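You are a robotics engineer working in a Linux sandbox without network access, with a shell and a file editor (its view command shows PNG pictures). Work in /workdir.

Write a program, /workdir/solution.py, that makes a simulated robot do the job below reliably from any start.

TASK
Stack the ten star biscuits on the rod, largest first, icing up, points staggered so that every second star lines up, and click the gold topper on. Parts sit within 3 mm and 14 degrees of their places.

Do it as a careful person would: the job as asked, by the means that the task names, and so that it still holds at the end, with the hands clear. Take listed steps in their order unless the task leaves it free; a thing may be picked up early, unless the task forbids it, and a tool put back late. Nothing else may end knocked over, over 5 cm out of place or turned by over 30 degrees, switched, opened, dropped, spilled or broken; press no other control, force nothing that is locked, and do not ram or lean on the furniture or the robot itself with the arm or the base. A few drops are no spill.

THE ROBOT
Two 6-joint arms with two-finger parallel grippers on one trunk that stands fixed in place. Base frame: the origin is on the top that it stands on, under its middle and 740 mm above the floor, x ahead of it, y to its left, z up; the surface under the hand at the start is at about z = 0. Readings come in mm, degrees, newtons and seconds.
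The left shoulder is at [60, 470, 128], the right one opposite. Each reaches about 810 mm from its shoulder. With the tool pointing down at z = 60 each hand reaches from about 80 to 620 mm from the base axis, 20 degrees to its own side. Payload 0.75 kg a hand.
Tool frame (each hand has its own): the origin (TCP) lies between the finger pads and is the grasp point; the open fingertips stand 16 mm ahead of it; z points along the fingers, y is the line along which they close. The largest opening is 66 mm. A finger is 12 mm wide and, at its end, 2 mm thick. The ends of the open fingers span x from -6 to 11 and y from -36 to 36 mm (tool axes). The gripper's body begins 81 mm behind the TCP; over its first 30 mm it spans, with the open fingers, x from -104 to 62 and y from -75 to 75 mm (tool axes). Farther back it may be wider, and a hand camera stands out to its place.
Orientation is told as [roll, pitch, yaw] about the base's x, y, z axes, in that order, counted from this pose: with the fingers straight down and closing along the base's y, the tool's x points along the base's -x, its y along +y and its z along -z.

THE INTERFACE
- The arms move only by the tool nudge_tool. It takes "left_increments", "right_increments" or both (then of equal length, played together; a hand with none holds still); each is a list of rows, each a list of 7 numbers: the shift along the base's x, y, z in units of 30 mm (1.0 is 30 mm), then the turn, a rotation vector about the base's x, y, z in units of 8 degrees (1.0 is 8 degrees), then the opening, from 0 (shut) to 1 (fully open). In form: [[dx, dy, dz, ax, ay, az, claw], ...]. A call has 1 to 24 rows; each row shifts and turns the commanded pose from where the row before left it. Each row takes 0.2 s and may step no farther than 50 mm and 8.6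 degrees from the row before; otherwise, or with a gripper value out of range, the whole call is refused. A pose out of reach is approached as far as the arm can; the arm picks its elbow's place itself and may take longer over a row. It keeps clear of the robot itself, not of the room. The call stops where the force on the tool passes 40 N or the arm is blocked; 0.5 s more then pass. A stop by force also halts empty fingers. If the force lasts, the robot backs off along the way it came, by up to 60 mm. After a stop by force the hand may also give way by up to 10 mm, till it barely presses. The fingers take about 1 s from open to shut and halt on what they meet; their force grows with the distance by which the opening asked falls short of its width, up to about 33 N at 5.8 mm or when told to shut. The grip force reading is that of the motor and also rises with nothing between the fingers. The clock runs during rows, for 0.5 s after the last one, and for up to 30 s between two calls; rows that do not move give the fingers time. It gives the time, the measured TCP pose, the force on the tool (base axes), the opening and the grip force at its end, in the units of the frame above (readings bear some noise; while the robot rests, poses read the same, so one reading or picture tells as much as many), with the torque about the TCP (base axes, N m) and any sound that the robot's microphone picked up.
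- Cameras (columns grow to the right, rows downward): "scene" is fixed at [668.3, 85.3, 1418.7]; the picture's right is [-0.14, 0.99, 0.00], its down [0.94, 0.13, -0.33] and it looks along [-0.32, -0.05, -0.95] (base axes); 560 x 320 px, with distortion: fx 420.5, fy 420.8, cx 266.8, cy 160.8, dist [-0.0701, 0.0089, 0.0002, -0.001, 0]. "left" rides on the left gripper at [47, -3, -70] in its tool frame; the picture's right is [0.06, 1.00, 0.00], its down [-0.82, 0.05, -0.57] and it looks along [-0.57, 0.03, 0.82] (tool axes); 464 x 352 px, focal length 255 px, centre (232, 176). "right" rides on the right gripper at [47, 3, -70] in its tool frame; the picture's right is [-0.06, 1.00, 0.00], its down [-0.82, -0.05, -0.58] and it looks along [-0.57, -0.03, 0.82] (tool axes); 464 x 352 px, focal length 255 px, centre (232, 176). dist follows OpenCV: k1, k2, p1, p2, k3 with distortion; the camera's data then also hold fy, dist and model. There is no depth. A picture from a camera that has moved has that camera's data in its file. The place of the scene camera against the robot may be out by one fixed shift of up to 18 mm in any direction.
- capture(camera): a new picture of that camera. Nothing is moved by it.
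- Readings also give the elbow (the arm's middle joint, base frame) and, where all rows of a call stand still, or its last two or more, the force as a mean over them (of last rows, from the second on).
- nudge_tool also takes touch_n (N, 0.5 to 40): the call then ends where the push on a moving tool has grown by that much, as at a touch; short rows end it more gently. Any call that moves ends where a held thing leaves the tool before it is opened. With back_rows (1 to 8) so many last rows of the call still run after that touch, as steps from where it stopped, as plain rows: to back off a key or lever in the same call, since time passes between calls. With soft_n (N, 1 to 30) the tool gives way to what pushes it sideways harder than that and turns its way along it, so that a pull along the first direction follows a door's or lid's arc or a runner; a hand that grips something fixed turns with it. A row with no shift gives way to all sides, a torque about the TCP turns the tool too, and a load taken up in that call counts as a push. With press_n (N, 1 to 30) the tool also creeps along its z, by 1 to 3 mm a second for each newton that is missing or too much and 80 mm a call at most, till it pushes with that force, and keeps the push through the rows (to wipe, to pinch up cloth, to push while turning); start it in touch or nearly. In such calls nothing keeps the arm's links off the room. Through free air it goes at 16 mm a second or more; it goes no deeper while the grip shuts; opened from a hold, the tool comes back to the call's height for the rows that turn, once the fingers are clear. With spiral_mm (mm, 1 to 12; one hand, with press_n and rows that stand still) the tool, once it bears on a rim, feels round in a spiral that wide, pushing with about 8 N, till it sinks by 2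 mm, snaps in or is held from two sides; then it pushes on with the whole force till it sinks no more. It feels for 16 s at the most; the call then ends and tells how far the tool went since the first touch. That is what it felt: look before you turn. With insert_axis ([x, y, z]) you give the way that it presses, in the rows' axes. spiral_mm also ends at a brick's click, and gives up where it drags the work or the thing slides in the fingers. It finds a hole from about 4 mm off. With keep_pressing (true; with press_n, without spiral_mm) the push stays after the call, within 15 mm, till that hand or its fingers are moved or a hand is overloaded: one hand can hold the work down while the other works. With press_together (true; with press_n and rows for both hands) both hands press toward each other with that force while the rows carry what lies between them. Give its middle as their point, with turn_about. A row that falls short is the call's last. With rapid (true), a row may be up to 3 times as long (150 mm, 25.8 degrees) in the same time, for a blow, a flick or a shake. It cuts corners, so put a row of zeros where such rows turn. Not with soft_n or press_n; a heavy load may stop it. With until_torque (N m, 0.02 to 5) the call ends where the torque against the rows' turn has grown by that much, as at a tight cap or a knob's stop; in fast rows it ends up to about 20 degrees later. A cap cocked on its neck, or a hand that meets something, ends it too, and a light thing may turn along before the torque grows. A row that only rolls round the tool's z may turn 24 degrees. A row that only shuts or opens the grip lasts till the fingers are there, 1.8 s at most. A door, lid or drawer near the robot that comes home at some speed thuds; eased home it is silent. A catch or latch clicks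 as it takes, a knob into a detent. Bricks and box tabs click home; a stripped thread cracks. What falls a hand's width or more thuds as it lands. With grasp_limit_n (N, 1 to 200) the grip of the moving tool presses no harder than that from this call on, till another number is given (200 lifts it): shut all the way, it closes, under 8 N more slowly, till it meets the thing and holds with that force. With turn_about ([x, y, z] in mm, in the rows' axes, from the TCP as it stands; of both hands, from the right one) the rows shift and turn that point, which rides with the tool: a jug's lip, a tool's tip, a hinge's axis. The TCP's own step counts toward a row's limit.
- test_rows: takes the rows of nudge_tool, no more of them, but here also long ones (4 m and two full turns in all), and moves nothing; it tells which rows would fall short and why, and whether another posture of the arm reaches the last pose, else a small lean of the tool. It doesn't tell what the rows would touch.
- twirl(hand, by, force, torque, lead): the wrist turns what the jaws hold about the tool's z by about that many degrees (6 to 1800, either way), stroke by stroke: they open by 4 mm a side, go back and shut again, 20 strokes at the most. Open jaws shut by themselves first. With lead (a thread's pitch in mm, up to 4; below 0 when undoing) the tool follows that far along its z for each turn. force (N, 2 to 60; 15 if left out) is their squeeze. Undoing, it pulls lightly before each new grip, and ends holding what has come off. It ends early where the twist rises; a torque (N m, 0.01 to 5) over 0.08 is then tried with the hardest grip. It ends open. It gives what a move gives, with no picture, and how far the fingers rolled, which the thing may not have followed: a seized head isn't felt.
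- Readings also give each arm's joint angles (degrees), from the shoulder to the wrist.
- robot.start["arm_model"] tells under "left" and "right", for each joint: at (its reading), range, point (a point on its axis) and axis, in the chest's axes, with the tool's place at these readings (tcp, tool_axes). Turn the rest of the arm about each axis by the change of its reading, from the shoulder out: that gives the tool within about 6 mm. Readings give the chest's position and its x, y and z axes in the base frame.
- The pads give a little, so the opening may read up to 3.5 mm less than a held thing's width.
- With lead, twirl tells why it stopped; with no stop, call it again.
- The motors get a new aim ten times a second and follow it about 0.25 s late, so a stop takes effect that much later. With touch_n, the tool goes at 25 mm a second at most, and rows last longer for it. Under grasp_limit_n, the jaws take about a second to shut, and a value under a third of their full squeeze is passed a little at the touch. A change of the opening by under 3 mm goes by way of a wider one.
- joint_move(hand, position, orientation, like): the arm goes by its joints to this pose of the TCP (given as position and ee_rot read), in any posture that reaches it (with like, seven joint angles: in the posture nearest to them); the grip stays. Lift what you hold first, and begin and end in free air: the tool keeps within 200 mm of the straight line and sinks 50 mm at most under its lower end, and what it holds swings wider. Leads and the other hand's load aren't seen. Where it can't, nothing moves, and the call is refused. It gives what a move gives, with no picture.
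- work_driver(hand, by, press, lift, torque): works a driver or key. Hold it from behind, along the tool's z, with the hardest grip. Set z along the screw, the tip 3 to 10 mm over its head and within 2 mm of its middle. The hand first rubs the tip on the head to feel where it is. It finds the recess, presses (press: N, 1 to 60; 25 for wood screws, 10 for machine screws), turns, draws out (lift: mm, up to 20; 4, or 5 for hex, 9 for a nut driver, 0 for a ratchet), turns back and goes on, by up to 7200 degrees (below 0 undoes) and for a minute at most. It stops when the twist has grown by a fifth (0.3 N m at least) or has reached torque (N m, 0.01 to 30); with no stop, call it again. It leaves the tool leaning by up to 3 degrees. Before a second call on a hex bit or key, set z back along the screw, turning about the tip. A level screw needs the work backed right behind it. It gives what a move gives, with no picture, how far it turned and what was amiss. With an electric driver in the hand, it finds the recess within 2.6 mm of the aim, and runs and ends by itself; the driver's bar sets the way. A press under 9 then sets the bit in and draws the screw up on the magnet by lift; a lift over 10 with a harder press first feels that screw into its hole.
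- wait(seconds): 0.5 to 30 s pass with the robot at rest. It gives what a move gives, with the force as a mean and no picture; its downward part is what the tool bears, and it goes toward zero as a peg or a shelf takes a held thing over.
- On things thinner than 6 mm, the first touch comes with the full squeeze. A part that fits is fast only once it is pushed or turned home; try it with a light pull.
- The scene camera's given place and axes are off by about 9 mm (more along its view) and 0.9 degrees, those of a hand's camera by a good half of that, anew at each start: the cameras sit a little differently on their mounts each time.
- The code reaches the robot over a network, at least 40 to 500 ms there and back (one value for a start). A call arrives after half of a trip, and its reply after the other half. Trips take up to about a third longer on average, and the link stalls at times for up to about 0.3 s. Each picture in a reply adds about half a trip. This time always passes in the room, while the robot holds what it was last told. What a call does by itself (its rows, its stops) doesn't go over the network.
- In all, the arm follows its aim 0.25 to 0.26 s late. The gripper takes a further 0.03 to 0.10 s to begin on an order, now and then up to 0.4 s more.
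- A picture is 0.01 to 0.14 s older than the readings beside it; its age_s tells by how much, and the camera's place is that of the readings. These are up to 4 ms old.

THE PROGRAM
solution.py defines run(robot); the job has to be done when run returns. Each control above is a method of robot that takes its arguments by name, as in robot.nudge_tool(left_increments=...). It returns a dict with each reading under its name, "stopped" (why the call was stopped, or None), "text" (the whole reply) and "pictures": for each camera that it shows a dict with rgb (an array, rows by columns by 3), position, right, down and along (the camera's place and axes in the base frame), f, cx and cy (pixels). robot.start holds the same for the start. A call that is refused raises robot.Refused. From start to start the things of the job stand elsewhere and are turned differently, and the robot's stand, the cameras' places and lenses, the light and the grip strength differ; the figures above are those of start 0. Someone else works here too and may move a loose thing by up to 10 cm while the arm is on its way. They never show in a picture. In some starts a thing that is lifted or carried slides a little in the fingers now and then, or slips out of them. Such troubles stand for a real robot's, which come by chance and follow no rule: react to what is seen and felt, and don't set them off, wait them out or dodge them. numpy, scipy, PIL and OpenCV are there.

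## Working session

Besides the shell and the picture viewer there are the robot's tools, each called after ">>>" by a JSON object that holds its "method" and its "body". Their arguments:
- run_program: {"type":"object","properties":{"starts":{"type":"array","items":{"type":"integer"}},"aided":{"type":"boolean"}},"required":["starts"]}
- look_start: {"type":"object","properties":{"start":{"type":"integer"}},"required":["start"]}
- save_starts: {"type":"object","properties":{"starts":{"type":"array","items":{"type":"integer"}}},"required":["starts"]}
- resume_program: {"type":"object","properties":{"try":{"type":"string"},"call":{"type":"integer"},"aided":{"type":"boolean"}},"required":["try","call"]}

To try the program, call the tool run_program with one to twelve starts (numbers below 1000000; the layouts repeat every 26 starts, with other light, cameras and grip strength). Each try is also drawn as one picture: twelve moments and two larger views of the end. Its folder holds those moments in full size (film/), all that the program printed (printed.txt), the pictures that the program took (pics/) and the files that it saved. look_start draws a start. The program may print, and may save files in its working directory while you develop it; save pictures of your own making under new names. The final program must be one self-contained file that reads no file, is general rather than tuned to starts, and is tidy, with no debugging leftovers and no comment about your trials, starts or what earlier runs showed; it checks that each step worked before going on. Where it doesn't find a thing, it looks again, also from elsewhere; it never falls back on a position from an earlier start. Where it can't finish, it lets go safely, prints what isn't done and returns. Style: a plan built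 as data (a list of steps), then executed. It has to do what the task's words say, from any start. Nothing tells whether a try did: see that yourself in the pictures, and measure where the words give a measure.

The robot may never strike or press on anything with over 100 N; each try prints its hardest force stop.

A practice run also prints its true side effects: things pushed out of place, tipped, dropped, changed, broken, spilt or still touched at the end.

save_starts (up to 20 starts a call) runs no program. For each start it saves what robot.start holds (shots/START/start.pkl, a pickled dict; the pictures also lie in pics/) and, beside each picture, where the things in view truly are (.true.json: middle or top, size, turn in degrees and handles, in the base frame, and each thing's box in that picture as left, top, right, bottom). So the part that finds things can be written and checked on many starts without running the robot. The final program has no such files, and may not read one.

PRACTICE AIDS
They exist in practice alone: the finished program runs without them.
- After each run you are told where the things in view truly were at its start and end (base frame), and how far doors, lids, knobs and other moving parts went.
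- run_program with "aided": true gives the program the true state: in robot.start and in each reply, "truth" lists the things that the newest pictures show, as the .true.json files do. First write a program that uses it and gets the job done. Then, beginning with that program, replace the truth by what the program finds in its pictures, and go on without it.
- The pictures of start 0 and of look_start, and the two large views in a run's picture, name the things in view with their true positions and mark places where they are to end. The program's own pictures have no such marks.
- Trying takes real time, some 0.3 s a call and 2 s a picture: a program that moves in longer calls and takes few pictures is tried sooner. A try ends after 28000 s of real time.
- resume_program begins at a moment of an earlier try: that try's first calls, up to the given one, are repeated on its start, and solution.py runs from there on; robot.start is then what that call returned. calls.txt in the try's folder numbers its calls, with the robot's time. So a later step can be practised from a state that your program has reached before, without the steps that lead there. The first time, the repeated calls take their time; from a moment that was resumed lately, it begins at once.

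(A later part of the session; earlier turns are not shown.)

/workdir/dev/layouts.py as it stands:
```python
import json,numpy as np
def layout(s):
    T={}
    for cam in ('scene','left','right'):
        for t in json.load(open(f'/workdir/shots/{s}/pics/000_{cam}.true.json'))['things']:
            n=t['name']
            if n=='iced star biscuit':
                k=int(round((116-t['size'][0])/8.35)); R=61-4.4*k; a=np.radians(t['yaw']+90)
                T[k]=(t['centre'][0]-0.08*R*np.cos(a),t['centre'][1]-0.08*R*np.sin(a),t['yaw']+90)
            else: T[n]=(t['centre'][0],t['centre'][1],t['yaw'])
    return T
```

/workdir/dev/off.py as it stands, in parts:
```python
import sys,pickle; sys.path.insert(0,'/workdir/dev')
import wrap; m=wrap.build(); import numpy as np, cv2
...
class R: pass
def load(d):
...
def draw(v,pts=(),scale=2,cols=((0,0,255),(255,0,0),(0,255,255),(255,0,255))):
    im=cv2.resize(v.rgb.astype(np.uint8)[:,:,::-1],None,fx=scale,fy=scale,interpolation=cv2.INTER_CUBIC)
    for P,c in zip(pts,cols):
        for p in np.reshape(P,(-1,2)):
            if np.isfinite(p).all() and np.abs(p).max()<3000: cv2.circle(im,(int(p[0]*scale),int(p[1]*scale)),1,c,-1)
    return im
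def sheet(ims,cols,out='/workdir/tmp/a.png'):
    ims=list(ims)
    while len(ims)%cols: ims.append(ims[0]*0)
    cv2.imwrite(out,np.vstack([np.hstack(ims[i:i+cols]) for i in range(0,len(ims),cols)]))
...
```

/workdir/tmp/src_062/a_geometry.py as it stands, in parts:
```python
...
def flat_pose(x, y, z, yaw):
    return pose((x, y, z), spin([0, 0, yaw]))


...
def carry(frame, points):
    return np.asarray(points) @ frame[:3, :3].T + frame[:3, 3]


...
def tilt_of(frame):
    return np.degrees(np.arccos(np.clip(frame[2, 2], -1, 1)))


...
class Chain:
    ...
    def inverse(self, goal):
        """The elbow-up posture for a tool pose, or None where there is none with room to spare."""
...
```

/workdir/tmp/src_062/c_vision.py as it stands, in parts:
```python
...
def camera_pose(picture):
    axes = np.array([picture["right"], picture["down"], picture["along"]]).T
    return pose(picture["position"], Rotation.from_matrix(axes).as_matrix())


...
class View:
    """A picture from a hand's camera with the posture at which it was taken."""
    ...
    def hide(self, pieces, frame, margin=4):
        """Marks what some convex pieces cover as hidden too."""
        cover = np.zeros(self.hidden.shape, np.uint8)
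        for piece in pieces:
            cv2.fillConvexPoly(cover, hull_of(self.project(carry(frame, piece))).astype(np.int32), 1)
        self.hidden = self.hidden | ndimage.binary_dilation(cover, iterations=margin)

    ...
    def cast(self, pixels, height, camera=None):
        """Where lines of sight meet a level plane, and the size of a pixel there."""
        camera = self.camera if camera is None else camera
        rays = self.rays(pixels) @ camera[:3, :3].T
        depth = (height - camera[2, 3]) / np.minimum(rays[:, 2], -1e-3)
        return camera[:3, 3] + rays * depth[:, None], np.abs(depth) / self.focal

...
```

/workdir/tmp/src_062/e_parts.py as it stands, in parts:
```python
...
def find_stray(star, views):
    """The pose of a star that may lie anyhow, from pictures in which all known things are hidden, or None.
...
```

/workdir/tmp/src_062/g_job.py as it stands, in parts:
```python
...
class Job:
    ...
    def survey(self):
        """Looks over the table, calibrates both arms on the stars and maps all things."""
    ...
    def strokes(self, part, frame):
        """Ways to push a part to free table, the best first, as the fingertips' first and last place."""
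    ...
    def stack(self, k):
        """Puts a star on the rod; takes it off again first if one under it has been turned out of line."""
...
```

>>> {"method": "run_program", "body": {"starts": [160,161,162,163,164,165,166,167,168,169]}}

```text
start 160: the program ran to its end; ended at 760 s after 503 calls; force stops 0; side effects: none; picture: runs/062_start160/film.png
truly, at the start (base frame, mm): biscuit tree stand middle [210.0, -28.0, 77.0], turned -8.0 degrees; iced star biscuit middle [83.0, -193.0, 6.0], turned 173.0 degrees; iced star biscuit middle [280.0, 143.0, 6.0], turned -152.0 degrees; iced star biscuit middle [460.0, 311.0, 6.0], turned 34.0 degrees; iced star biscuit middle [486.0, -70.0, 6.0], turned -110.0 degrees; iced star biscuit middle [134.0, 346.0, 6.0], turned 2.0 degrees; iced star biscuit middle [333.0, -356.0, 6.0], turned 98.0 degrees; iced star biscuit middle [504.0, 179.0, 6.0], turned 28.0 degrees; iced star biscuit middle [196.0, -241.0, 6.0], turned 170.0 degrees; iced star biscuit middle [368.0, -58.0, 6.0], turned 4.0 degrees; iced star biscuit middle [417.0, 77.0, 6.0], turned 159.0 degrees; star topper middle [187.0, -176.0, 23.0], turned 154.0 degrees
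truly, at the end (base frame, mm): biscuit tree stand middle [209.0, -28.0, 77.0], turned -8.0 degrees; iced star biscuit middle [212.0, -23.0, 28.0], turned -35.0 degrees; iced star biscuit middle [213.0, -32.0, 40.0], turned -142.0 degrees; iced star biscuit middle [213.0, -24.0, 52.0], turned -34.0 degrees; iced star biscuit middle [214.0, -26.0, 64.0], turned -70.0 degrees; iced star biscuit middle [209.0, -31.0, 76.0], turned -178.0 degrees; iced star biscuit middle [207.0, -30.0, 88.0], turned 146.0 degrees; iced star biscuit middle [211.0, -25.0, 100.0], turned -34.0 degrees; iced star biscuit middle [208.0, -30.0, 112.0], turned 146.0 degrees; iced star biscuit middle [211.0, -26.0, 124.0], turned -34.0 degrees; iced star biscuit middle [208.0, -29.0, 136.0], turned 146.0 degrees; star topper middle [210.0, -28.0, 166.0], turned 75.0 degrees

start 161: the program ran to its end; ended at 804 s after 580 calls; force stops 0; side effects: none; picture: runs/062_start161/film.png
truly, at the start (base frame, mm): biscuit tree stand middle [198.0, -62.0, 77.0], turned -96.0 degrees; iced star biscuit middle [238.0, -452.0, 6.0], turned -41.0 degrees; iced star biscuit middle [180.0, 109.0, 6.0], turned 123.0 degrees; iced star biscuit middle [250.0, 403.0, 6.0], turned 71.0 degrees; iced star biscuit middle [510.0, -118.0, 6.0], turned 151.0 degrees; iced star biscuit middle [55.0, 270.0, 6.0], turned 42.0 degrees; iced star biscuit middle [370.0, -141.0, 6.0], turned 149.0 degrees; iced star biscuit middle [451.0, 68.0, 6.0], turned 48.0 degrees; iced star biscuit middle [438.0, -290.0, 6.0], turned -116.0 degrees; iced star biscuit middle [326.0, 232.0, 6.0], turned 26.0 degrees; iced star biscuit middle [319.0, 66.0, 6.0], turned -96.0 degrees; star topper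 middle [194.0, -271.0, 23.0], turned 97.0 degrees
truly, at the end (base frame, mm): biscuit tree stand middle [198.0, -61.0, 77.0], turned -96.0 degrees; iced star biscuit middle [203.0, -64.0, 28.0], turned -117.0 degrees; iced star biscuit middle [195.0, -64.0, 40.0], turned 135.0 degrees; iced star biscuit middle [202.0, -64.0, 52.0], turned -117.0 degrees; iced star biscuit middle [200.0, -65.0, 64.0], turned -153.0 degrees; iced star biscuit middle [197.0, -65.0, 76.0], turned 171.0 degrees; iced star biscuit middle [199.0, -65.0, 88.0], turned -153.0 degrees; iced star biscuit middle [197.0, -59.0, 100.0], turned 27.0 degrees; iced star biscuit middle [201.0, -61.0, 112.0], turned -81.0 degrees; iced star biscuit middle [200.0, -60.0, 124.0], turned -44.0 degrees; iced star biscuit middle [200.0, -61.0, 136.0], turned -80.0 degrees; star topper middle [198.0, -61.0, 166.0], turned 74.0 degrees

start 162: the program ran to its end; ended at 754 s after 506 calls; force stops 0; side effects: none; picture: runs/062_start162/film.png
truly, at the start (base frame, mm): biscuit tree stand middle [251.0, 28.0, 77.0], turned -54.0 degrees; iced star biscuit middle [39.0, -306.0, 6.0], turned 106.0 degrees; iced star biscuit middle [324.0, 225.0, 6.0], turned -177.0 degrees; iced star biscuit middle [501.0, 98.0, 6.0], turned 45.0 degrees; iced star biscuit middle [274.0, -176.0, 6.0], turned 126.0 degrees; iced star biscuit middle [177.0, 345.0, 6.0], turned -84.0 degrees; iced star biscuit middle [448.0, -322.0, 6.0], turned -67.0 degrees; iced star biscuit middle [406.0, -105.0, 6.0], turned 98.0 degrees; iced star biscuit middle [221.0, -473.0, 6.0], turned -95.0 degrees; iced star biscuit middle [214.0, 220.0, 6.0], turned -116.0 degrees; iced star biscuit middle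 [91.0, -18.0, 6.0], turned -98.0 degrees; star topper middle [86.0, 180.0, 23.0], turned 160.0 degrees
truly, at the end (base frame, mm): biscuit tree stand middle [251.0, 29.0, 77.0], turned -54.0 degrees; iced star biscuit middle [256.0, 28.0, 28.0], turned -100.0 degrees; iced star biscuit middle [249.0, 25.0, 40.0], turned 152.0 degrees; iced star biscuit middle [253.0, 33.0, 52.0], turned -28.0 degrees; iced star biscuit middle [249.0, 25.0, 64.0], turned 152.0 degrees; iced star biscuit middle [248.0, 27.0, 76.0], turned 119.0 degrees; iced star biscuit middle [250.0, 32.0, 88.0], turned 11.0 degrees; iced star biscuit middle [248.0, 27.0, 100.0], turned 118.0 degrees; iced star biscuit middle [250.0, 26.0, 112.0], turned 154.0 degrees; iced star biscuit middle [252.0, 26.0, 124.0], turned -170.0 degrees; iced star biscuit middle [252.0, 27.0, 136.0], turned -133.0 degrees; star topper middle [251.0, 29.0, 166.0], turned 120.0 degrees

start 163: the program ran to its end; ended at 733 s after 495 calls; force stops 0; side effects: none; picture: runs/062_start163/film.png
truly, at the start (base frame, mm): biscuit tree stand middle [293.0, 105.0, 77.0], turned -4.0 degrees; iced star biscuit middle [175.0, -209.0, 6.0], turned 14.0 degrees; iced star biscuit middle [64.0, 208.0, 6.0], turned -99.0 degrees; iced star biscuit middle [472.0, 367.0, 6.0], turned -144.0 degrees; iced star biscuit middle [530.0, -104.0, 6.0], turned 111.0 degrees; iced star biscuit middle [301.0, 340.0, 6.0], turned 109.0 degrees; iced star biscuit middle [347.0, -61.0, 6.0], turned -151.0 degrees; iced star biscuit middle [435.0, 65.0, 6.0], turned 10.0 degrees; iced star biscuit middle [348.0, -167.0, 6.0], turned -81.0 degrees; iced star biscuit middle [463.0, 246.0, 6.0], turned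 -124.0 degrees; iced star biscuit middle [567.0, -201.0, 6.0], turned -1.0 degrees; star topper middle [216.0, 417.0, 23.0], turned 121.0 degrees
truly, at the end (base frame, mm): biscuit tree stand middle [292.0, 103.0, 77.0], turned -3.0 degrees; iced star biscuit middle [297.0, 105.0, 28.0], turned -72.0 degrees; iced star biscuit middle [292.0, 97.0, 40.0], turned -178.0 degrees; iced star biscuit middle [289.0, 99.0, 52.0], turned 145.0 degrees; iced star biscuit middle [288.0, 101.0, 64.0], turned 110.0 degrees; iced star biscuit middle [291.0, 107.0, 76.0], turned 4.0 degrees; iced star biscuit middle [292.0, 99.0, 88.0], turned -176.0 degrees; iced star biscuit middle [291.0, 106.0, 100.0], turned 7.0 degrees; iced star biscuit middle [295.0, 102.0, 112.0], turned -105.0 degrees; iced star biscuit middle [294.0, 101.0, 124.0], turned -142.0 degrees; iced star biscuit middle [291.0, 104.0, 136.0], turned 41.0 degrees; star topper middle [292.0, 103.0, 166.0], turned -60.0 degrees

start 164: the program ran to its end; ended at 778 s after 535 calls; force stops 0; side effects: none; picture: runs/062_start164/film.png
truly, at the start (base frame, mm): biscuit tree stand middle [328.0, -113.0, 77.0], turned 163.0 degrees; iced star biscuit middle [107.0, -118.0, 6.0], turned 0.0 degrees; iced star biscuit middle [335.0, 56.0, 6.0], turned -87.0 degrees; iced star biscuit middle [471.0, 122.0, 6.0], turned -158.0 degrees; iced star biscuit middle [520.0, -310.0, 6.0], turned -32.0 degrees; iced star biscuit middle [161.0, 260.0, 6.0], turned -127.0 degrees; iced star biscuit middle [178.0, -342.0, 6.0], turned 80.0 degrees; iced star biscuit middle [523.0, -122.0, 6.0], turned -40.0 degrees; iced star biscuit middle [310.0, -317.0, 6.0], turned 129.0 degrees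; iced star biscuit middle [348.0, 290.0, 6.0], turned 52.0 degrees; iced star biscuit middle [487.0, 12.0, 6.0], turned 15.0 degrees; star topper middle [190.0, 93.0, 23.0], turned -56.0 degrees
truly, at the end (base frame, mm): biscuit tree stand middle [328.0, -113.0, 77.0], turned 163.0 degrees; iced star biscuit middle [322.0, -111.0, 28.0], turned 71.0 degrees; iced star biscuit middle [333.0, -114.0, 40.0], turned -109.0 degrees; iced star biscuit middle [330.0, -116.0, 52.0], turned -145.0 degrees; iced star biscuit middle [330.0, -110.0, 64.0], turned -37.0 degrees; iced star biscuit middle [325.0, -115.0, 76.0], turned 143.0 degrees; iced star biscuit middle [330.0, -111.0, 88.0], turned -37.0 degrees; iced star biscuit middle [330.0, -112.0, 100.0], turned -70.0 degrees; iced star biscuit middle [327.0, -116.0, 112.0], turned 179.0 degrees; iced star biscuit middle [325.0, -112.0, 124.0], turned 71.0 degrees; iced star biscuit middle [326.0, -112.0, 136.0], turned 35.0 degrees; star topper middle [328.0, -113.0, 166.0], turned -120.0 degrees; separator plate middle [180.0, 800.0, 24.0], turned -90.0 degrees

start 165: the program ran to its end; ended at 697 s after 472 calls; force stops 0; side effects: none; picture: runs/062_start165/film.png
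truly, at the start (base frame, mm): biscuit tree stand middle [243.0, 57.0, 77.0], turned 0.0 degrees; iced star biscuit middle [146.0, -314.0, 6.0], turned 0.0 degrees; iced star biscuit middle [233.0, 239.0, 6.0], turned 16.0 degrees; iced star biscuit middle [437.0, 276.0, 6.0], turned 96.0 degrees; iced star biscuit middle [390.0, -49.0, 6.0], turned -174.0 degrees; iced star biscuit middle [259.0, 400.0, 6.0], turned -179.0 degrees; iced star biscuit middle [118.0, -82.0, 6.0], turned 156.0 degrees; iced star biscuit middle [261.0, -142.0, 6.0], turned 177.0 degrees; iced star biscuit middle [444.0, -223.0, 6.0], turned 6.0 degrees; iced star biscuit middle [396.0, 47.0, 6.0], turned -5.0 degrees; iced star biscuit middle [131.0, -200.0, 6.0], turned -23.0 degrees; star topper middle [86.0, 151.0, 23.0], turned 80.0 degrees
truly, at the end (base frame, mm): biscuit tree stand middle [243.0, 57.0, 77.0], turned 0.0 degrees; iced star biscuit middle [243.0, 51.0, 28.0], turned -176.0 degrees; iced star biscuit middle [248.0, 58.0, 40.0], turned -68.0 degrees; iced star biscuit middle [240.0, 60.0, 52.0], turned 40.0 degrees; iced star biscuit middle [245.0, 53.0, 64.0], turned -140.0 degrees; iced star biscuit middle [247.0, 56.0, 76.0], turned -105.0 degrees; iced star biscuit middle [245.0, 54.0, 88.0], turned -141.0 degrees; iced star biscuit middle [243.0, 54.0, 100.0], turned -177.0 degrees; iced star biscuit middle [241.0, 58.0, 112.0], turned 75.0 degrees; iced star biscuit middle [244.0, 59.0, 124.0], turned -32.0 degrees; iced star biscuit middle [242.0, 59.0, 136.0], turned 4.0 degrees; star topper middle [243.0, 57.0, 166.0], turned 120.0 degrees

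start 166: the program ran to its end; ended at 669 s after 477 calls; force stops 0; side effects: none; picture: runs/062_start166/film.png
truly, at the start (base frame, mm): biscuit tree stand middle [264.0, -29.0, 77.0], turned -92.0 degrees; iced star biscuit middle [53.0, -279.0, 6.0], turned 133.0 degrees; iced star biscuit middle [182.0, 195.0, 6.0], turned -71.0 degrees; iced star biscuit middle [417.0, 314.0, 6.0], turned -8.0 degrees; iced star biscuit middle [470.0, -211.0, 6.0], turned 51.0 degrees; iced star biscuit middle [224.0, 342.0, 6.0], turned 174.0 degrees; iced star biscuit middle [550.0, -20.0, 6.0], turned -14.0 degrees; iced star biscuit middle [396.0, -34.0, 6.0], turned 83.0 degrees; iced star biscuit middle [376.0, -326.0, 6.0], turned 14.0 degrees; iced star biscuit middle [378.0, 99.0, 6.0], turned -58.0 degrees; star topper middle [248.0, -230.0, 23.0], turned 115.0 degrees
truly, at the end (base frame, mm): biscuit tree stand middle [264.0, -36.0, 77.0], turned -92.0 degrees; iced star biscuit middle [269.0, -37.0, 28.0], turned -91.0 degrees; iced star biscuit middle [268.0, -40.0, 40.0], turned -125.0 degrees; iced star biscuit middle [268.0, -36.0, 52.0], turned -90.0 degrees; iced star biscuit middle [259.0, -37.0, 64.0], turned 90.0 degrees; iced star biscuit middle [267.0, -36.0, 76.0], turned -90.0 degrees; iced star biscuit middle [267.0, -35.0, 88.0], turned -54.0 degrees; iced star biscuit middle [261.0, -38.0, 100.0], turned 126.0 degrees; iced star biscuit middle [263.0, -34.0, 112.0], turned 18.0 degrees; iced star biscuit middle [266.0, -36.0, 124.0], turned -90.0 degrees; iced star biscuit middle [265.0, -38.0, 136.0], turned -127.0 degrees; star topper middle [264.0, -36.0, 166.0], turned 60.0 degrees

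start 167: the program ran to its end; ended at 741 s after 486 calls; force stops 0; side effects: none; picture: runs/062_start167/film.png
truly, at the start (base frame, mm): biscuit tree stand middle [260.0, 40.0, 77.0], turned -25.0 degrees; iced star biscuit middle [311.0, -359.0, 6.0], turned 0.0 degrees; iced star biscuit middle [252.0, 220.0, 6.0], turned 22.0 degrees; iced star biscuit middle [403.0, 435.0, 6.0], turned 42.0 degrees; iced star biscuit middle [530.0, -73.0, 6.0], turned 85.0 degrees; iced star biscuit middle [488.0, 212.0, 6.0], turned 82.0 degrees; iced star biscuit middle [281.0, -198.0, 6.0], turned 126.0 degrees; iced star biscuit middle [469.0, 92.0, 6.0], turned -36.0 degrees; iced star biscuit middle [69.0, -147.0, 6.0], turned 102.0 degrees; iced star biscuit middle [392.0, 204.0, 6.0], turned -115.0 degrees; iced star biscuit middle [456.0, -269.0, 6.0], turned 121.0 degrees; star topper middle [572.0, 205.0, 23.0], turned -10.0 degrees
truly, at the end (base frame, mm): biscuit tree stand middle [260.0, 40.0, 77.0], turned -25.0 degrees; iced star biscuit middle [257.0, 45.0, 28.0], turned 27.0 degrees; iced star biscuit middle [256.0, 42.0, 40.0], turned 63.0 degrees; iced star biscuit middle [264.0, 43.0, 52.0], turned -44.0 degrees; iced star biscuit middle [257.0, 36.0, 64.0], turned 137.0 degrees; iced star biscuit middle [256.0, 39.0, 76.0], turned 100.0 degrees; iced star biscuit middle [257.0, 37.0, 88.0], turned 136.0 degrees; iced star biscuit middle [262.0, 42.0, 100.0], turned -44.0 degrees; iced star biscuit middle [258.0, 38.0, 112.0], turned 136.0 degrees; iced star biscuit middle [262.0, 39.0, 124.0], turned -117.0 degrees; iced star biscuit middle [261.0, 38.0, 136.0], turned -153.0 degrees; star topper middle [260.0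, 40.0, 166.0], turned -60.0 degrees

start 168: the program ran to its end; ended at 1198 s after 695 calls; force stops 9, the hardest at 354 N; side effects: none; picture: runs/062_start168/film.png
truly, at the start (base frame, mm): biscuit tree stand middle [196.0, -40.0, 77.0], turned -96.0 degrees; iced star biscuit middle [108.0, -319.0, 6.0], turned -19.0 degrees; iced star biscuit middle [189.0, 143.0, 6.0], turned 100.0 degrees; iced star biscuit middle [367.0, 387.0, 6.0], turned -167.0 degrees; iced star biscuit middle [288.0, -203.0, 6.0], turned 77.0 degrees; iced star biscuit middle [189.0, 354.0, 6.0], turned -172.0 degrees; iced star biscuit middle [292.0, -375.0, 6.0], turned -143.0 degrees; iced star biscuit middle [431.0, 28.0, 6.0], turned -148.0 degrees; iced star biscuit middle [348.0, -83.0, 6.0], turned 62.0 degrees; iced star biscuit middle [461.0, 230.0, 6.0], turned 27.0 degrees; iced star biscuit middle [434.0, -116.0, 6.0], turned -130.0 degrees; star topper middle [85.0, 157.0, 23.0], turned -125.0 degrees
truly, at the end (base frame, mm): biscuit tree stand middle [194.0, -42.0, 77.0], turned -96.0 degrees; iced star biscuit middle [194.0, -48.0, 28.0], turned -177.0 degrees; iced star biscuit middle [191.0, -47.0, 40.0], turned 147.0 degrees; iced star biscuit middle [195.0, -46.0, 52.0], turned -177.0 degrees; iced star biscuit middle [192.0, -46.0, 64.0], turned 146.0 degrees; iced star biscuit middle [198.0, -43.0, 76.0], turned -106.0 degrees; iced star biscuit middle [194.0, -39.0, 88.0], turned 2.0 degrees; iced star biscuit middle [194.0, -45.0, 100.0], turned -178.0 degrees; iced star biscuit middle [191.0, -42.0, 112.0], turned 74.0 degrees; iced star biscuit middle [488.0, 247.0, 19.0], turned 148.0 degrees; iced star biscuit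 middle [434.0, -116.0, 6.0], turned -130.0 degrees; star topper middle [85.0, 157.0, 23.0], turned -125.0 degrees
Stopped: the left arm was stopped: stopped in row 24 (left hand): the force on the tool passed its limit at 52 N (the readings are from after the stop); the commanded pose is now the measured one. Not done: stacking star 9, stacking star 10, clicking the topper on, taking the hands clear.

start 169: the program ran to its end; ended at 812 s after 465 calls; force stops 0; side effects: none; picture: runs/062_start169/film.png
truly, at the start (base frame, mm): biscuit tree stand middle [238.0, -64.0, 77.0], turned -73.0 degrees; iced star biscuit middle [275.0, -454.0, 6.0], turned -82.0 degrees; iced star biscuit middle [294.0, 147.0, 6.0], turned -38.0 degrees; iced star biscuit middle [513.0, 254.0, 6.0], turned 142.0 degrees; iced star biscuit middle [395.0, -173.0, 6.0], turned -74.0 degrees; iced star biscuit middle [430.0, 106.0, 6.0], turned -90.0 degrees; iced star biscuit middle [132.0, -249.0, 6.0], turned -155.0 degrees; iced star biscuit middle [603.0, -101.0, 6.0], turned -142.0 degrees; iced star biscuit middle [420.0, -285.0, 6.0], turned -175.0 degrees; iced star biscuit middle [229.0, 292.0, 6.0], turned 162.0 degrees; iced star biscuit middle [421.0, 21.0, 6.0], turned -44.0 degrees; star topper middle [380.0, 354.0, 23.0], turned 101.0 degrees
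truly, at the end (base frame, mm): biscuit tree stand middle [234.0, -67.0, 77.0], turned -74.0 degrees; iced star biscuit middle [233.0, -72.0, 28.0], turned -176.0 degrees; iced star biscuit middle [234.0, -62.0, 40.0], turned 3.0 degrees; iced star biscuit middle [229.0, -68.0, 52.0], turned 111.0 degrees; iced star biscuit middle [233.0, -63.0, 64.0], turned 3.0 degrees; iced star biscuit middle [237.0, -68.0, 76.0], turned -105.0 degrees; iced star biscuit middle [233.0, -64.0, 88.0], turned 3.0 degrees; iced star biscuit middle [236.0, -68.0, 100.0], turned -105.0 degrees; iced star biscuit middle [236.0, -69.0, 112.0], turned -141.0 degrees; iced star biscuit middle [232.0, -64.0, 124.0], turned 39.0 degrees; iced star biscuit middle [234.0, -65.0, 136.0], turned 2.0 degrees; star topper middle [234.0, -67.0, 166.0], turned 104.0 degrees; separator plate middle [180.0, 800.0, 24.0], turned -90.0 degrees
```

View /workdir/runs/062_start168/film.png

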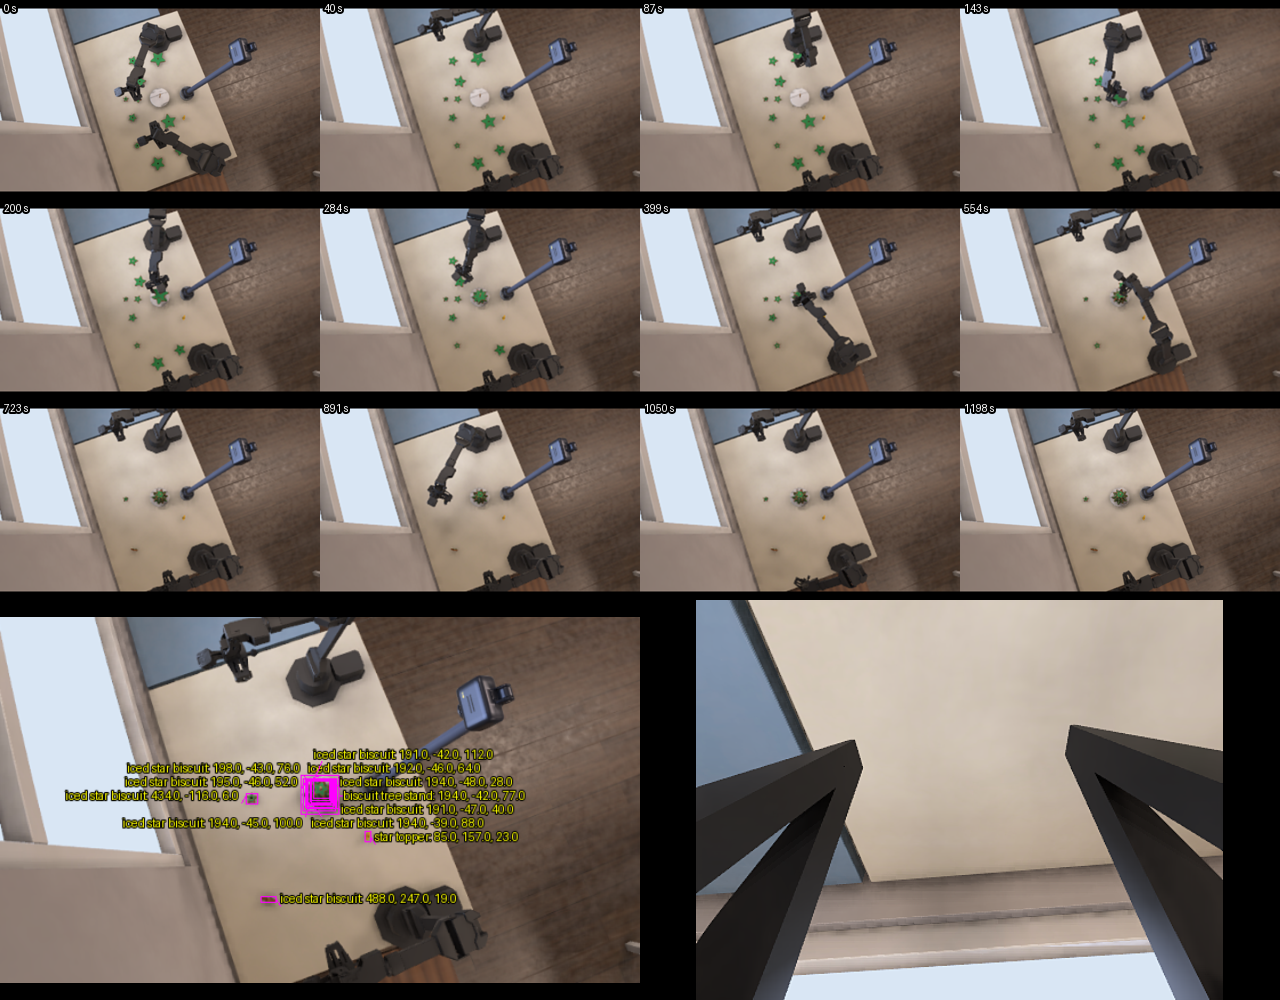

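```bash
cd /workdir; ls runs/062_start168; head -3 runs/062_start168/calls.txt; awk '{printf "%s:%s%s ", $1,$2,substr($4,1,1)}' runs/062_start168/calls.txt | cut -d' ' -f340-700 | fold -w 4000; ls runs/062_start168/pics/*.png | wc -l; ls runs/062_start168/film
```

```text
calls.txt
film
film.png
pics
printed.txt
solution.py
1 2.8 s nudge_tool
2 6.1 s nudge_tool
3 7.7 s nudge_tool
340:485.6n 341:487.2n 342:488.8n 343:491.2n 344:491.2c 345:496.2n 346:496.2c 347:499.1n 348:499.2c 349:501.6n 350:501.7c 351:503.7n 352:504.9n 353:506.2n 354:507.4n 355:508.6n 356:509.7n 357:510.9n 358:512.0n 359:512.1c 360:513.3n 361:513.4c 362:513.5c 363:514.7n 364:516.0n 365:516.0c 366:517.5n 367:518.6n 368:519.9n 369:520.8n 370:520.9c 371:521.0c 372:522.0n 373:522.1c 374:523.9n 375:524.0c 376:525.9n 377:525.9c 378:527.4n 379:528.5n 380:530.3n 381:532.3n 382:532.3c 383:539.0n 384:540.3n 385:540.4c 386:542.0n 387:542.0c 388:543.7n 389:545.2n 390:546.4n 391:547.8n 392:550.1n 393:550.2c 394:554.3n 395:554.3c 396:557.2n 397:557.3c 398:559.4n 399:559.5c 400:561.4n 401:562.5n 402:563.7n 403:565.0n 404:566.3n 405:567.4n 406:568.6n 407:568.6c 408:569.9n 409:569.9c 410:572.2n 411:572.2c 412:573.6n 413:574.8n 414:576.4n 415:578.3n 416:578.4c 417:584.2n 418:584.3c 419:586.1n 420:586.1c 421:588.0n 422:589.7n 423:590.9n 424:592.2n 425:594.6n 426:594.7c 427:597.3n 428:598.3n 429:598.3c 430:600.4n 431:602.4n 432:602.4c 433:605.7n 434:605.7c 435:609.3n 436:609.3c 437:612.0n 438:612.0c 439:614.9n 440:615.0c 441:616.8n 442:616.9c 443:618.5n 444:620.3n 445:621.7n 446:622.6n 447:623.8n 448:626.1n 449:626.2c 450:632.0n 451:633.1n 452:634.9n 453:635.9n 454:637.4n 455:638.8n 456:640.5n 457:642.5n 458:644.5n 459:646.2n 460:647.7n 461:648.7n 462:651.5n 463:653.8n 464:655.6n 465:657.6n 466:661.0n 467:661.0c 468:664.0n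 469:664.1c 470:667.6n 471:667.6c 472:669.5n 473:669.5c 474:674.1n 475:674.2c 476:677.0n 477:680.6n 478:680.7c 479:685.4n 480:685.4c 481:688.7n 482:691.9n 483:691.9c 484:700.0n 485:700.1c 486:704.9n 487:704.9c 488:712.2n 489:712.3c 490:715.1n 491:715.2c 492:723.1n 493:725.8n 494:725.9c 495:728.7n 496:731.9n 497:732.0c 498:739.9n 499:742.5n 500:742.5c 501:745.2n 502:748.1n 503:748.2c 504:756.0n 505:759.0n 506:759.1c 507:761.7n 508:761.8c 509:769.9n 510:770.0c 511:773.2n 512:773.3c 513:780.3n 514:780.3c 515:783.8n 516:783.9c 517:793.2n 518:793.3c 519:796.2n 520:796.2c 521:802.8n 522:805.5n 523:805.6c 524:808.8n 525:808.9c 526:811.8n 527:815.7n 528:818.9n 529:820.5n 530:822.3n 531:824.3n 532:825.7n 533:827.5n 534:828.6n 535:830.4n 536:831.6n 537:833.5n 538:835.2n 539:836.4n 540:838.1n 541:839.2n 542:840.9n 543:842.2n 544:844.0n 545:845.9n 546:849.3n 547:849.4c 548:851.6n 549:851.6c 550:855.0n 551:855.0c 552:857.5n 553:857.5c 554:863.5n 555:863.5c 556:868.0n 557:868.0c 558:873.4n 559:873.4c 560:876.5n 561:876.5c 562:883.3n 563:883.4c 564:887.2n 565:890.8n 566:890.8c 567:898.2n 568:901.2n 569:901.2c 570:903.6n 571:903.7c 572:910.1n 573:910.1c 574:913.2n 575:916.4n 576:916.4c 577:924.2n 578:924.2c 579:926.3n 580:926.4c 581:934.2n 582:934.3c 583:937.1n 584:937.2c 585:943.5n 586:945.2n 587:947.6n 588:951.0n 589:956.4n 590:957.3n 591:959.1n 592:961.0n 593:962.8n 594:964.7n 595:966.5n 596:966.6c 597:969.4n 598:969.4c 599:975.2n 600:975.2c 601:977.8n 602:977.8c 603:982.2n 604:982.2c 605:985.3n 606:985.3c 607:991.1n 608:991.1c 609:993.6n 610:993.6c 611:1000.7n 612:1000.7c 613:1004.0n 614:1004.0c 615:1011.6n 616:1011.6c 617:1015.1n 618:1015.1c 619:1023.1n 620:1026.7n 621:1026.8c 622:1028.8n 623:1028.9c 624:1037.1n 625:1038.8n 626:1041.2n 627:1044.4n 628:1049.8n 629:1050.7n 630:1052.5n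 631:1054.5n 632:1056.2n 633:1058.2n 634:1060.8n 635:1060.8c 636:1063.5n 637:1063.5c 638:1069.2n 639:1069.3c 640:1071.7n 641:1071.7c 642:1076.0n 643:1076.0c 644:1079.3n 645:1079.3c 646:1084.9n 647:1085.0c 648:1087.5n 649:1087.5c 650:1094.3n 651:1094.4c 652:1097.0n 653:1097.1c 654:1104.8n 655:1104.8c 656:1107.3n 657:1107.4c 658:1114.0n 659:1118.0n 660:1121.1n 661:1126.5n 662:1127.7n 663:1129.4n 664:1131.4n 665:1133.1n 666:1135.1n 667:1138.7n 668:1138.7c 669:1141.6n 670:1141.6c 671:1145.7n 672:1145.7c 673:1148.3n 674:1148.4c 675:1152.7n 676:1152.7c 677:1155.8n 678:1155.8c 679:1161.4n 680:1161.5c 681:1163.9n 682:1164.0c 683:1169.9n 684:1170.0c 685:1173.2n 686:1173.2c 687:1179.5n 688:1179.6c 689:1183.0n 690:1183.0c 691:1186.4n 692:1191.6n 693:1193.3n 694:1195.3n 695:1198.1n
 
234
00_0s.png
01_40s.png
02_87s.png
03_143s.png
04_200s.png
05_284s.png
06_399s.png
07_554s.png
08_723s.png
09_891s.png
10_1050s.png
11_1198s.png
```

>>> {"method": "save_starts", "body": {"starts": [168]}}

```text
shots/168: start.pkl, pics/000_scene.true.json, pics/000_right.true.json, pics/000_left.true.json
```

```bash
cd /workdir && ls runs/062_start168/pics/*.png | xargs -n1 basename | sed 's/.png//; s/_left/l/; s/_right/r/' | tr '\n' ' '; cat runs/062_start168/pics/$(ls runs/062_start168/pics | grep json | tail -1); grep -c capture runs/062_start168/calls.txt; cat dev/wrap.py
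```

```text
000l 000r 000_scene 005l 007l 010l 012l 015l 017l 019l 022l 024l 026l 029l 031l 035r 037r 040r 042r 045r 047r 049r 052r 054r 056r 059r 061r 066r 068r 070r 075r 079r 082r 088r 090r 093r 102r 104r 106r 109r 111r 113r 115r 118r 125r 129r 133r 137r 139r 141r 150r 152r 155r 157r 164r 166r 168r 170r 172r 174r 177r 182r 186l 188l 194l 198l 200l 202l 211l 213l 215l 217l 219l 225l 228r 231r 239r 241r 244r 246r 253r 254r 256r 258r 261r 263r 268r 273l 275l 283l 286l 290l 292l 294l 302l 305l 307l 309l 319l 321l 323l 325l 327l 332l 336r 338r 345r 348r 351r 353r 360r 362r 364r 366r 371r 376l 378l 385l 387l 390l 392l 401l 403l 404l 407l 412l 413l 415l 417l 420l 425l 428l 430l 436l 439l 441l 443l 451l 453l 455l 460l 463l 465l 471l 474l 477l 479l 481l 483l 485l 488l 495l 514l 516l 518l 520l 522l 525r 528r 531l 533l 535l 537l 539l 543r 546l 549r 552l 555r 558r 560r 562r 564r 566r 568r 570r 574l 576l 599l 601l 603l 605l 607l 609l 611l 613l 615l 619r 622l 624l 626l 629r 631r 633r 635r 637r 650l 652l 654l 656l 658l 660l 662l 665l 667l 669l 671l 673l 676r 678r 691l 693l 695l 697l 699l 701l 703l 705l 707l 709l 711l 714l 725l 727l 729l 731l 733l 735l 737l 739l 742l 744l 746l 748l {"position": [92.7, 269.5, 385.3], "right": [0.5802, 0.7847, -0.218], "down": [0.8094, -0.5259, 0.2614], "along": [0.0904, -0.3281, -0.9402], "f": 254.6, "cx": 232.0, "cy": 176.0, "age_s": 0.136}231
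"""dev harness: logs replies, builds main from src/*.py"""
import glob,pickle,time,types,sys,os
def source(): return ''.join(open(f).read() for f in sorted(glob.glob('/workdir/src/*.py')))
def build(save=False):
    m=types.ModuleType('main'); sys.modules['main']=m; s=source()
    path='/workdir/tmp/main_built.py'
    if save: path=os.path.abspath('main_built.py')
    open(path,'w').write(s); exec(compile(s,path,'exec'),m.__dict__); return m
class Logged:
    def __init__(s,robot): s._r=robot; s.start=robot.start; s.Refused=robot.Refused; s.n=0; s.f=open('replies.pkl','wb'); pickle.dump(('start',{},robot.start),s.f)
    def __getattr__(s,name):
        if name.startswith('__'): raise AttributeError(name)
        fn=getattr(s._r,name)
        def call(**kw):
            r=fn(**kw); s.n+=1; s.last=kw; pickle.dump((name,kw,r),s.f); s.f.flush(); return r
        return call
    def __reduce__(s): return (str,('robot',))
def replies(d):
    f=open(d+'/replies.pkl','rb'); out=[]
    while True:
        try: out.append(pickle.load(f))
        except EOFError: return out
```

View /workdir/runs/062_start168/film/10_1050s.png

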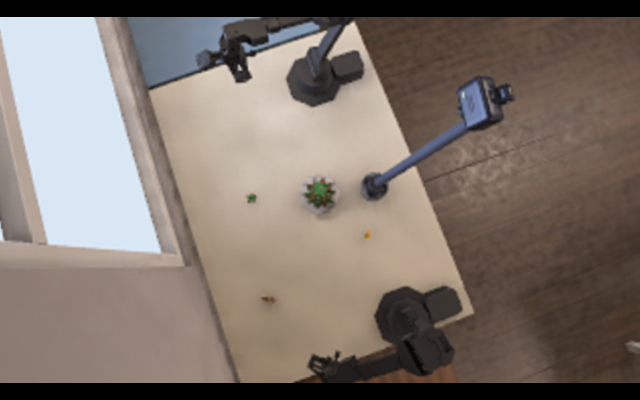

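```bash
cd /workdir && cat > dev/unaided.py <<'EOF'
"""rebuilds job + views of an unaided run from its pictures"""
import sys,json,glob,os; sys.path.insert(0,'/workdir/dev')
from off import *
from PIL import Image
def pictures(d):
    calls=[int(l.split()[0]) for l in open(f'/workdir/runs/{d}/calls.txt') if 'capture' in l]
    files=sorted((f for f in glob.glob(f'/workdir/runs/{d}/pics/*.png') if '/000_' not in f),key=lambda f:int(os.path.basename(f).split('_')[0]))
    return dict(zip(calls,files))
def view(job,f):
    p=json.load(open(f[:-3]+'json')); p['rgb']=np.array(Image.open(f).convert('RGB')); arm=job.arms['right' in f]
    T=m.camera_pose(p)@np.linalg.inv(arm.lens); q=arm.chain.inverse(T)
    return m.View(arm,p,q)
def rebuild(d):
    P=pictures(d); c=f'/workdir/tmp/job_{d}.pkl'
    if os.path.exists(c): return pickle.load(open(c,'rb')),P
    r=R(); r.start=pickle.load(open(f'/workdir/shots/{d.split("start")[1]}/start.pkl','rb')); job=m.Job(r); fs=list(P.values())
    job.park=lambda arm:None; job.sweep=lambda arm:[view(job,f) for f in fs[:24] if arm.side in f]
    job.survey(); del job.park,job.sweep; job.robot=None
    for a in job.arms: a.robot=None
    pickle.dump(job,open(c,'wb')); return job,P
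EOF
cat > tmp/u1.py <<'EOF'
import sys; sys.path.insert(0,'/workdir/dev')
from unaided import *
job,P=rebuild('062_start168'); print(job.room.tip,[(s.name,f[:2,3].round()) for s,f in job.room.loose.items()][:3])
ns=[426,429,432,438,442,449,467,469,471,473,475,478]
ims=[]
for n in ns:
    im=draw(view(job,P[n]),scale=1); cv2.putText(im,str(n),(5,340),0,0.7,(0,255,255),2); ims.append(im)
sheet(ims,4)
EOF
timeout 300 python tmp/u1.py
```

```text
[193.34 -37.12 153.28] [('star 7', array([426.,  33.])), ('star 9', array([457., 230.])), ('star 10', array([ 430., -113.]))]
```

View /workdir/tmp/a.png

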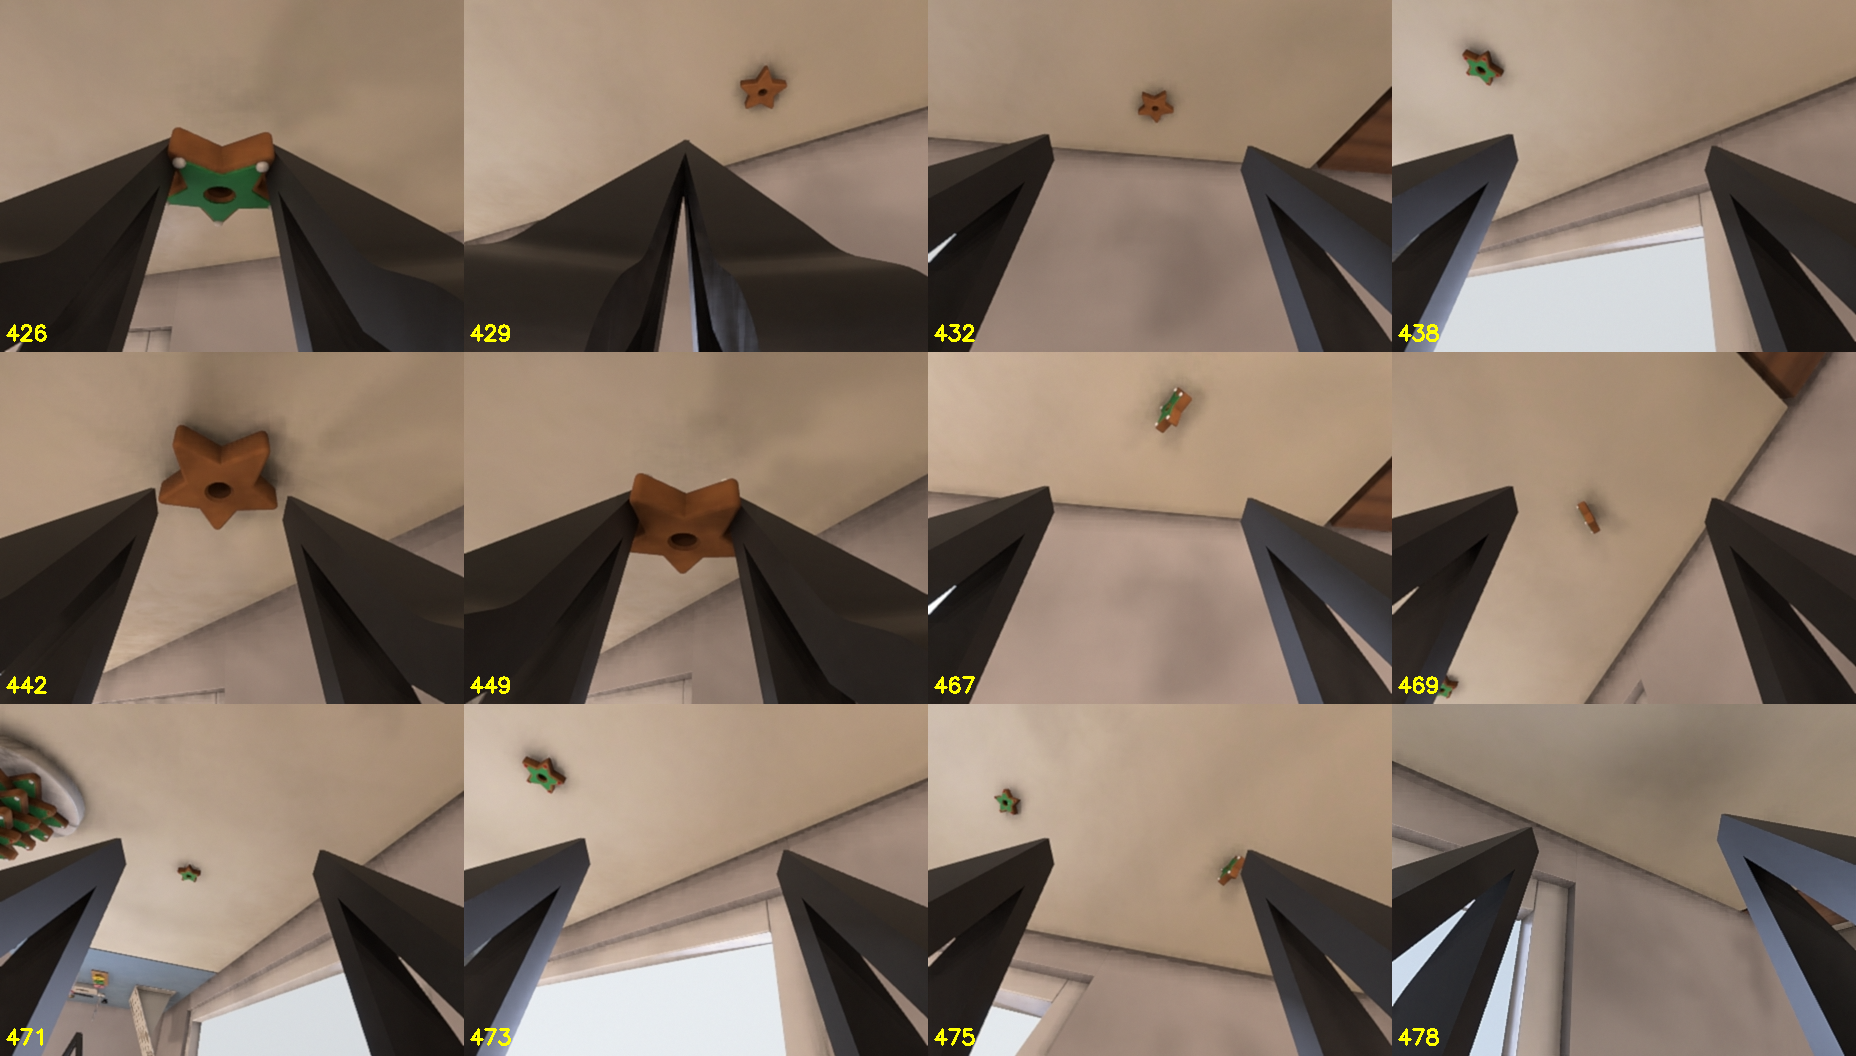

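```bash
cd /workdir && cat > tmp/u2.py <<'EOF'
import sys; sys.path.insert(0,'/workdir/dev')
from unaided import *
job,P=rebuild('062_start168')
ims=[]
for n in [467,469,475,483,487,491,494,497]:
    v=view(job,P[n]); im=draw(v,scale=1); im[v.baked&~v.hidden]=(255,0,255); im=cv2.resize(im,None,fx=.7,fy=.7); cv2.putText(im,str(n)+v.arm.side,(5,230),0,0.7,(0,255,255),2); ims.append(im)
    print(n,np.percentile(v.redness[~v.hidden],[10,50,90,99,99.9]).round(3).tolist())
sheet(ims,4)
EOF
timeout 300 python tmp/u2.py
```

```text
467 [0.048, 0.053, 0.059, 0.161, 0.209]
469 [0.048, 0.054, 0.06, 0.161, 0.202]
475 [0.031, 0.051, 0.057, 0.062, 0.2]
483 [0.043, 0.054, 0.156, 0.174, 0.209]
487 [0.041, 0.048, 0.057, 0.096, 0.167]
491 [-0.006, 0.043, 0.055, 0.154, 0.216]
494 [0.017, 0.031, 0.041, 0.047, 0.126]
497 [0.041, 0.049, 0.059, 0.171, 0.221]
```

View /workdir/tmp/a.png

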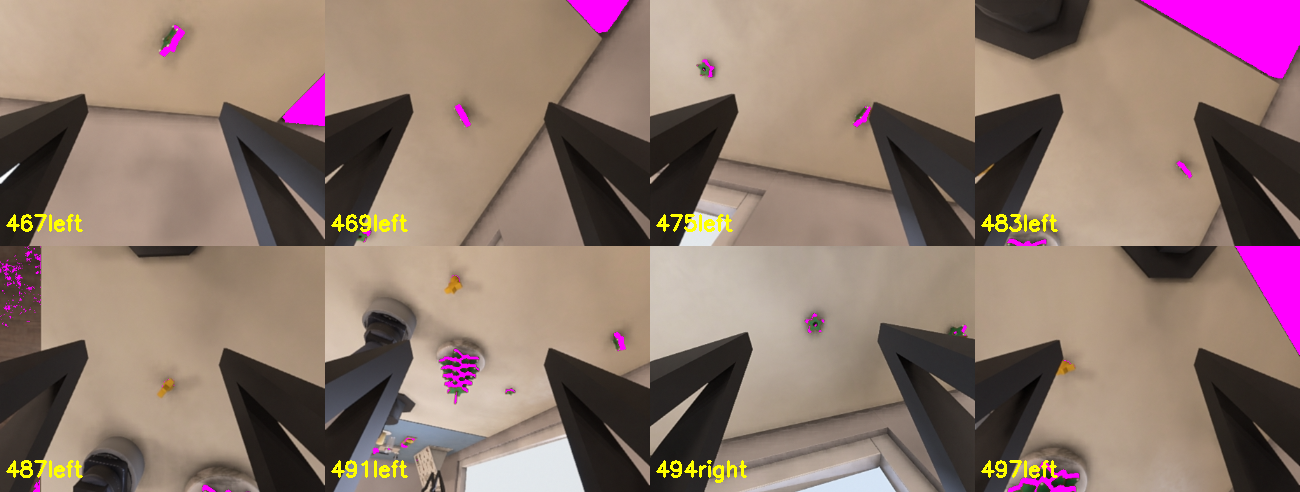

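```bash
cd /workdir && cat > tmp/u3.py <<'EOF'
import sys; sys.path.insert(0,'/workdir/dev')
from unaided import *
job,P=rebuild('062_start168')
for k in range(8):
    s=job.stars[k]; job.room.loose.pop(s); job.room.stack[s]=m.flat_pose(191,-39,s.seat,-87+36*k)
star=job.stars[8]; job.room.loose.pop(star)
for a,b in ((467,525),(547,584),(596,623),(635,657)):
    vs=[view(job,P[n]) for n in P if a<=n<=b]
    for v in vs: job.room.hide(v)
    f=m.find_stray(star,vs[-12:]); print(a,b,len(vs),None if f is None else (m.carry(f,[0,0,6]).round(),m.tilt_of(f).round()))
    if f is not None: print('   ',[np.round(s).tolist() for s in job.strokes(star,f)[:2]])
v=view(job,P[469]); print('corner',v.cast(np.array([[396.,50],[345,2],[195,350]]),0)[0])
v=view(job,P[487]); print('rear',v.cast(np.array([[58.,10],[60,200]]),0)[0])
EOF
timeout 400 python tmp/u3.py
```

```text
467 525 26 (array([593., 548.,  23.]), np.float64(114.0))
    [[[565.0, 564.0, 26.0], [607.0, 540.0, 26.0]], [[568.0, 573.0, 26.0], [604.0, 537.0, 26.0]]]
547 584 18 None
596 623 14 (array([608., 620.,  38.]), np.float64(35.0))
    [[[628.0, 655.0, 39.0], [562.0, 541.0, 39.0]], [[619.0, 660.0, 39.0], [584.0, 532.0, 39.0]]]
635 657 12 None
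corner [[663.   551.88   0.  ]
 [548.85 545.66   0.  ]
 [677.44 -81.71   0.  ]]
rear [[-190.11  382.45    0.  ]
 [-186.26  122.72    0.  ]]
```

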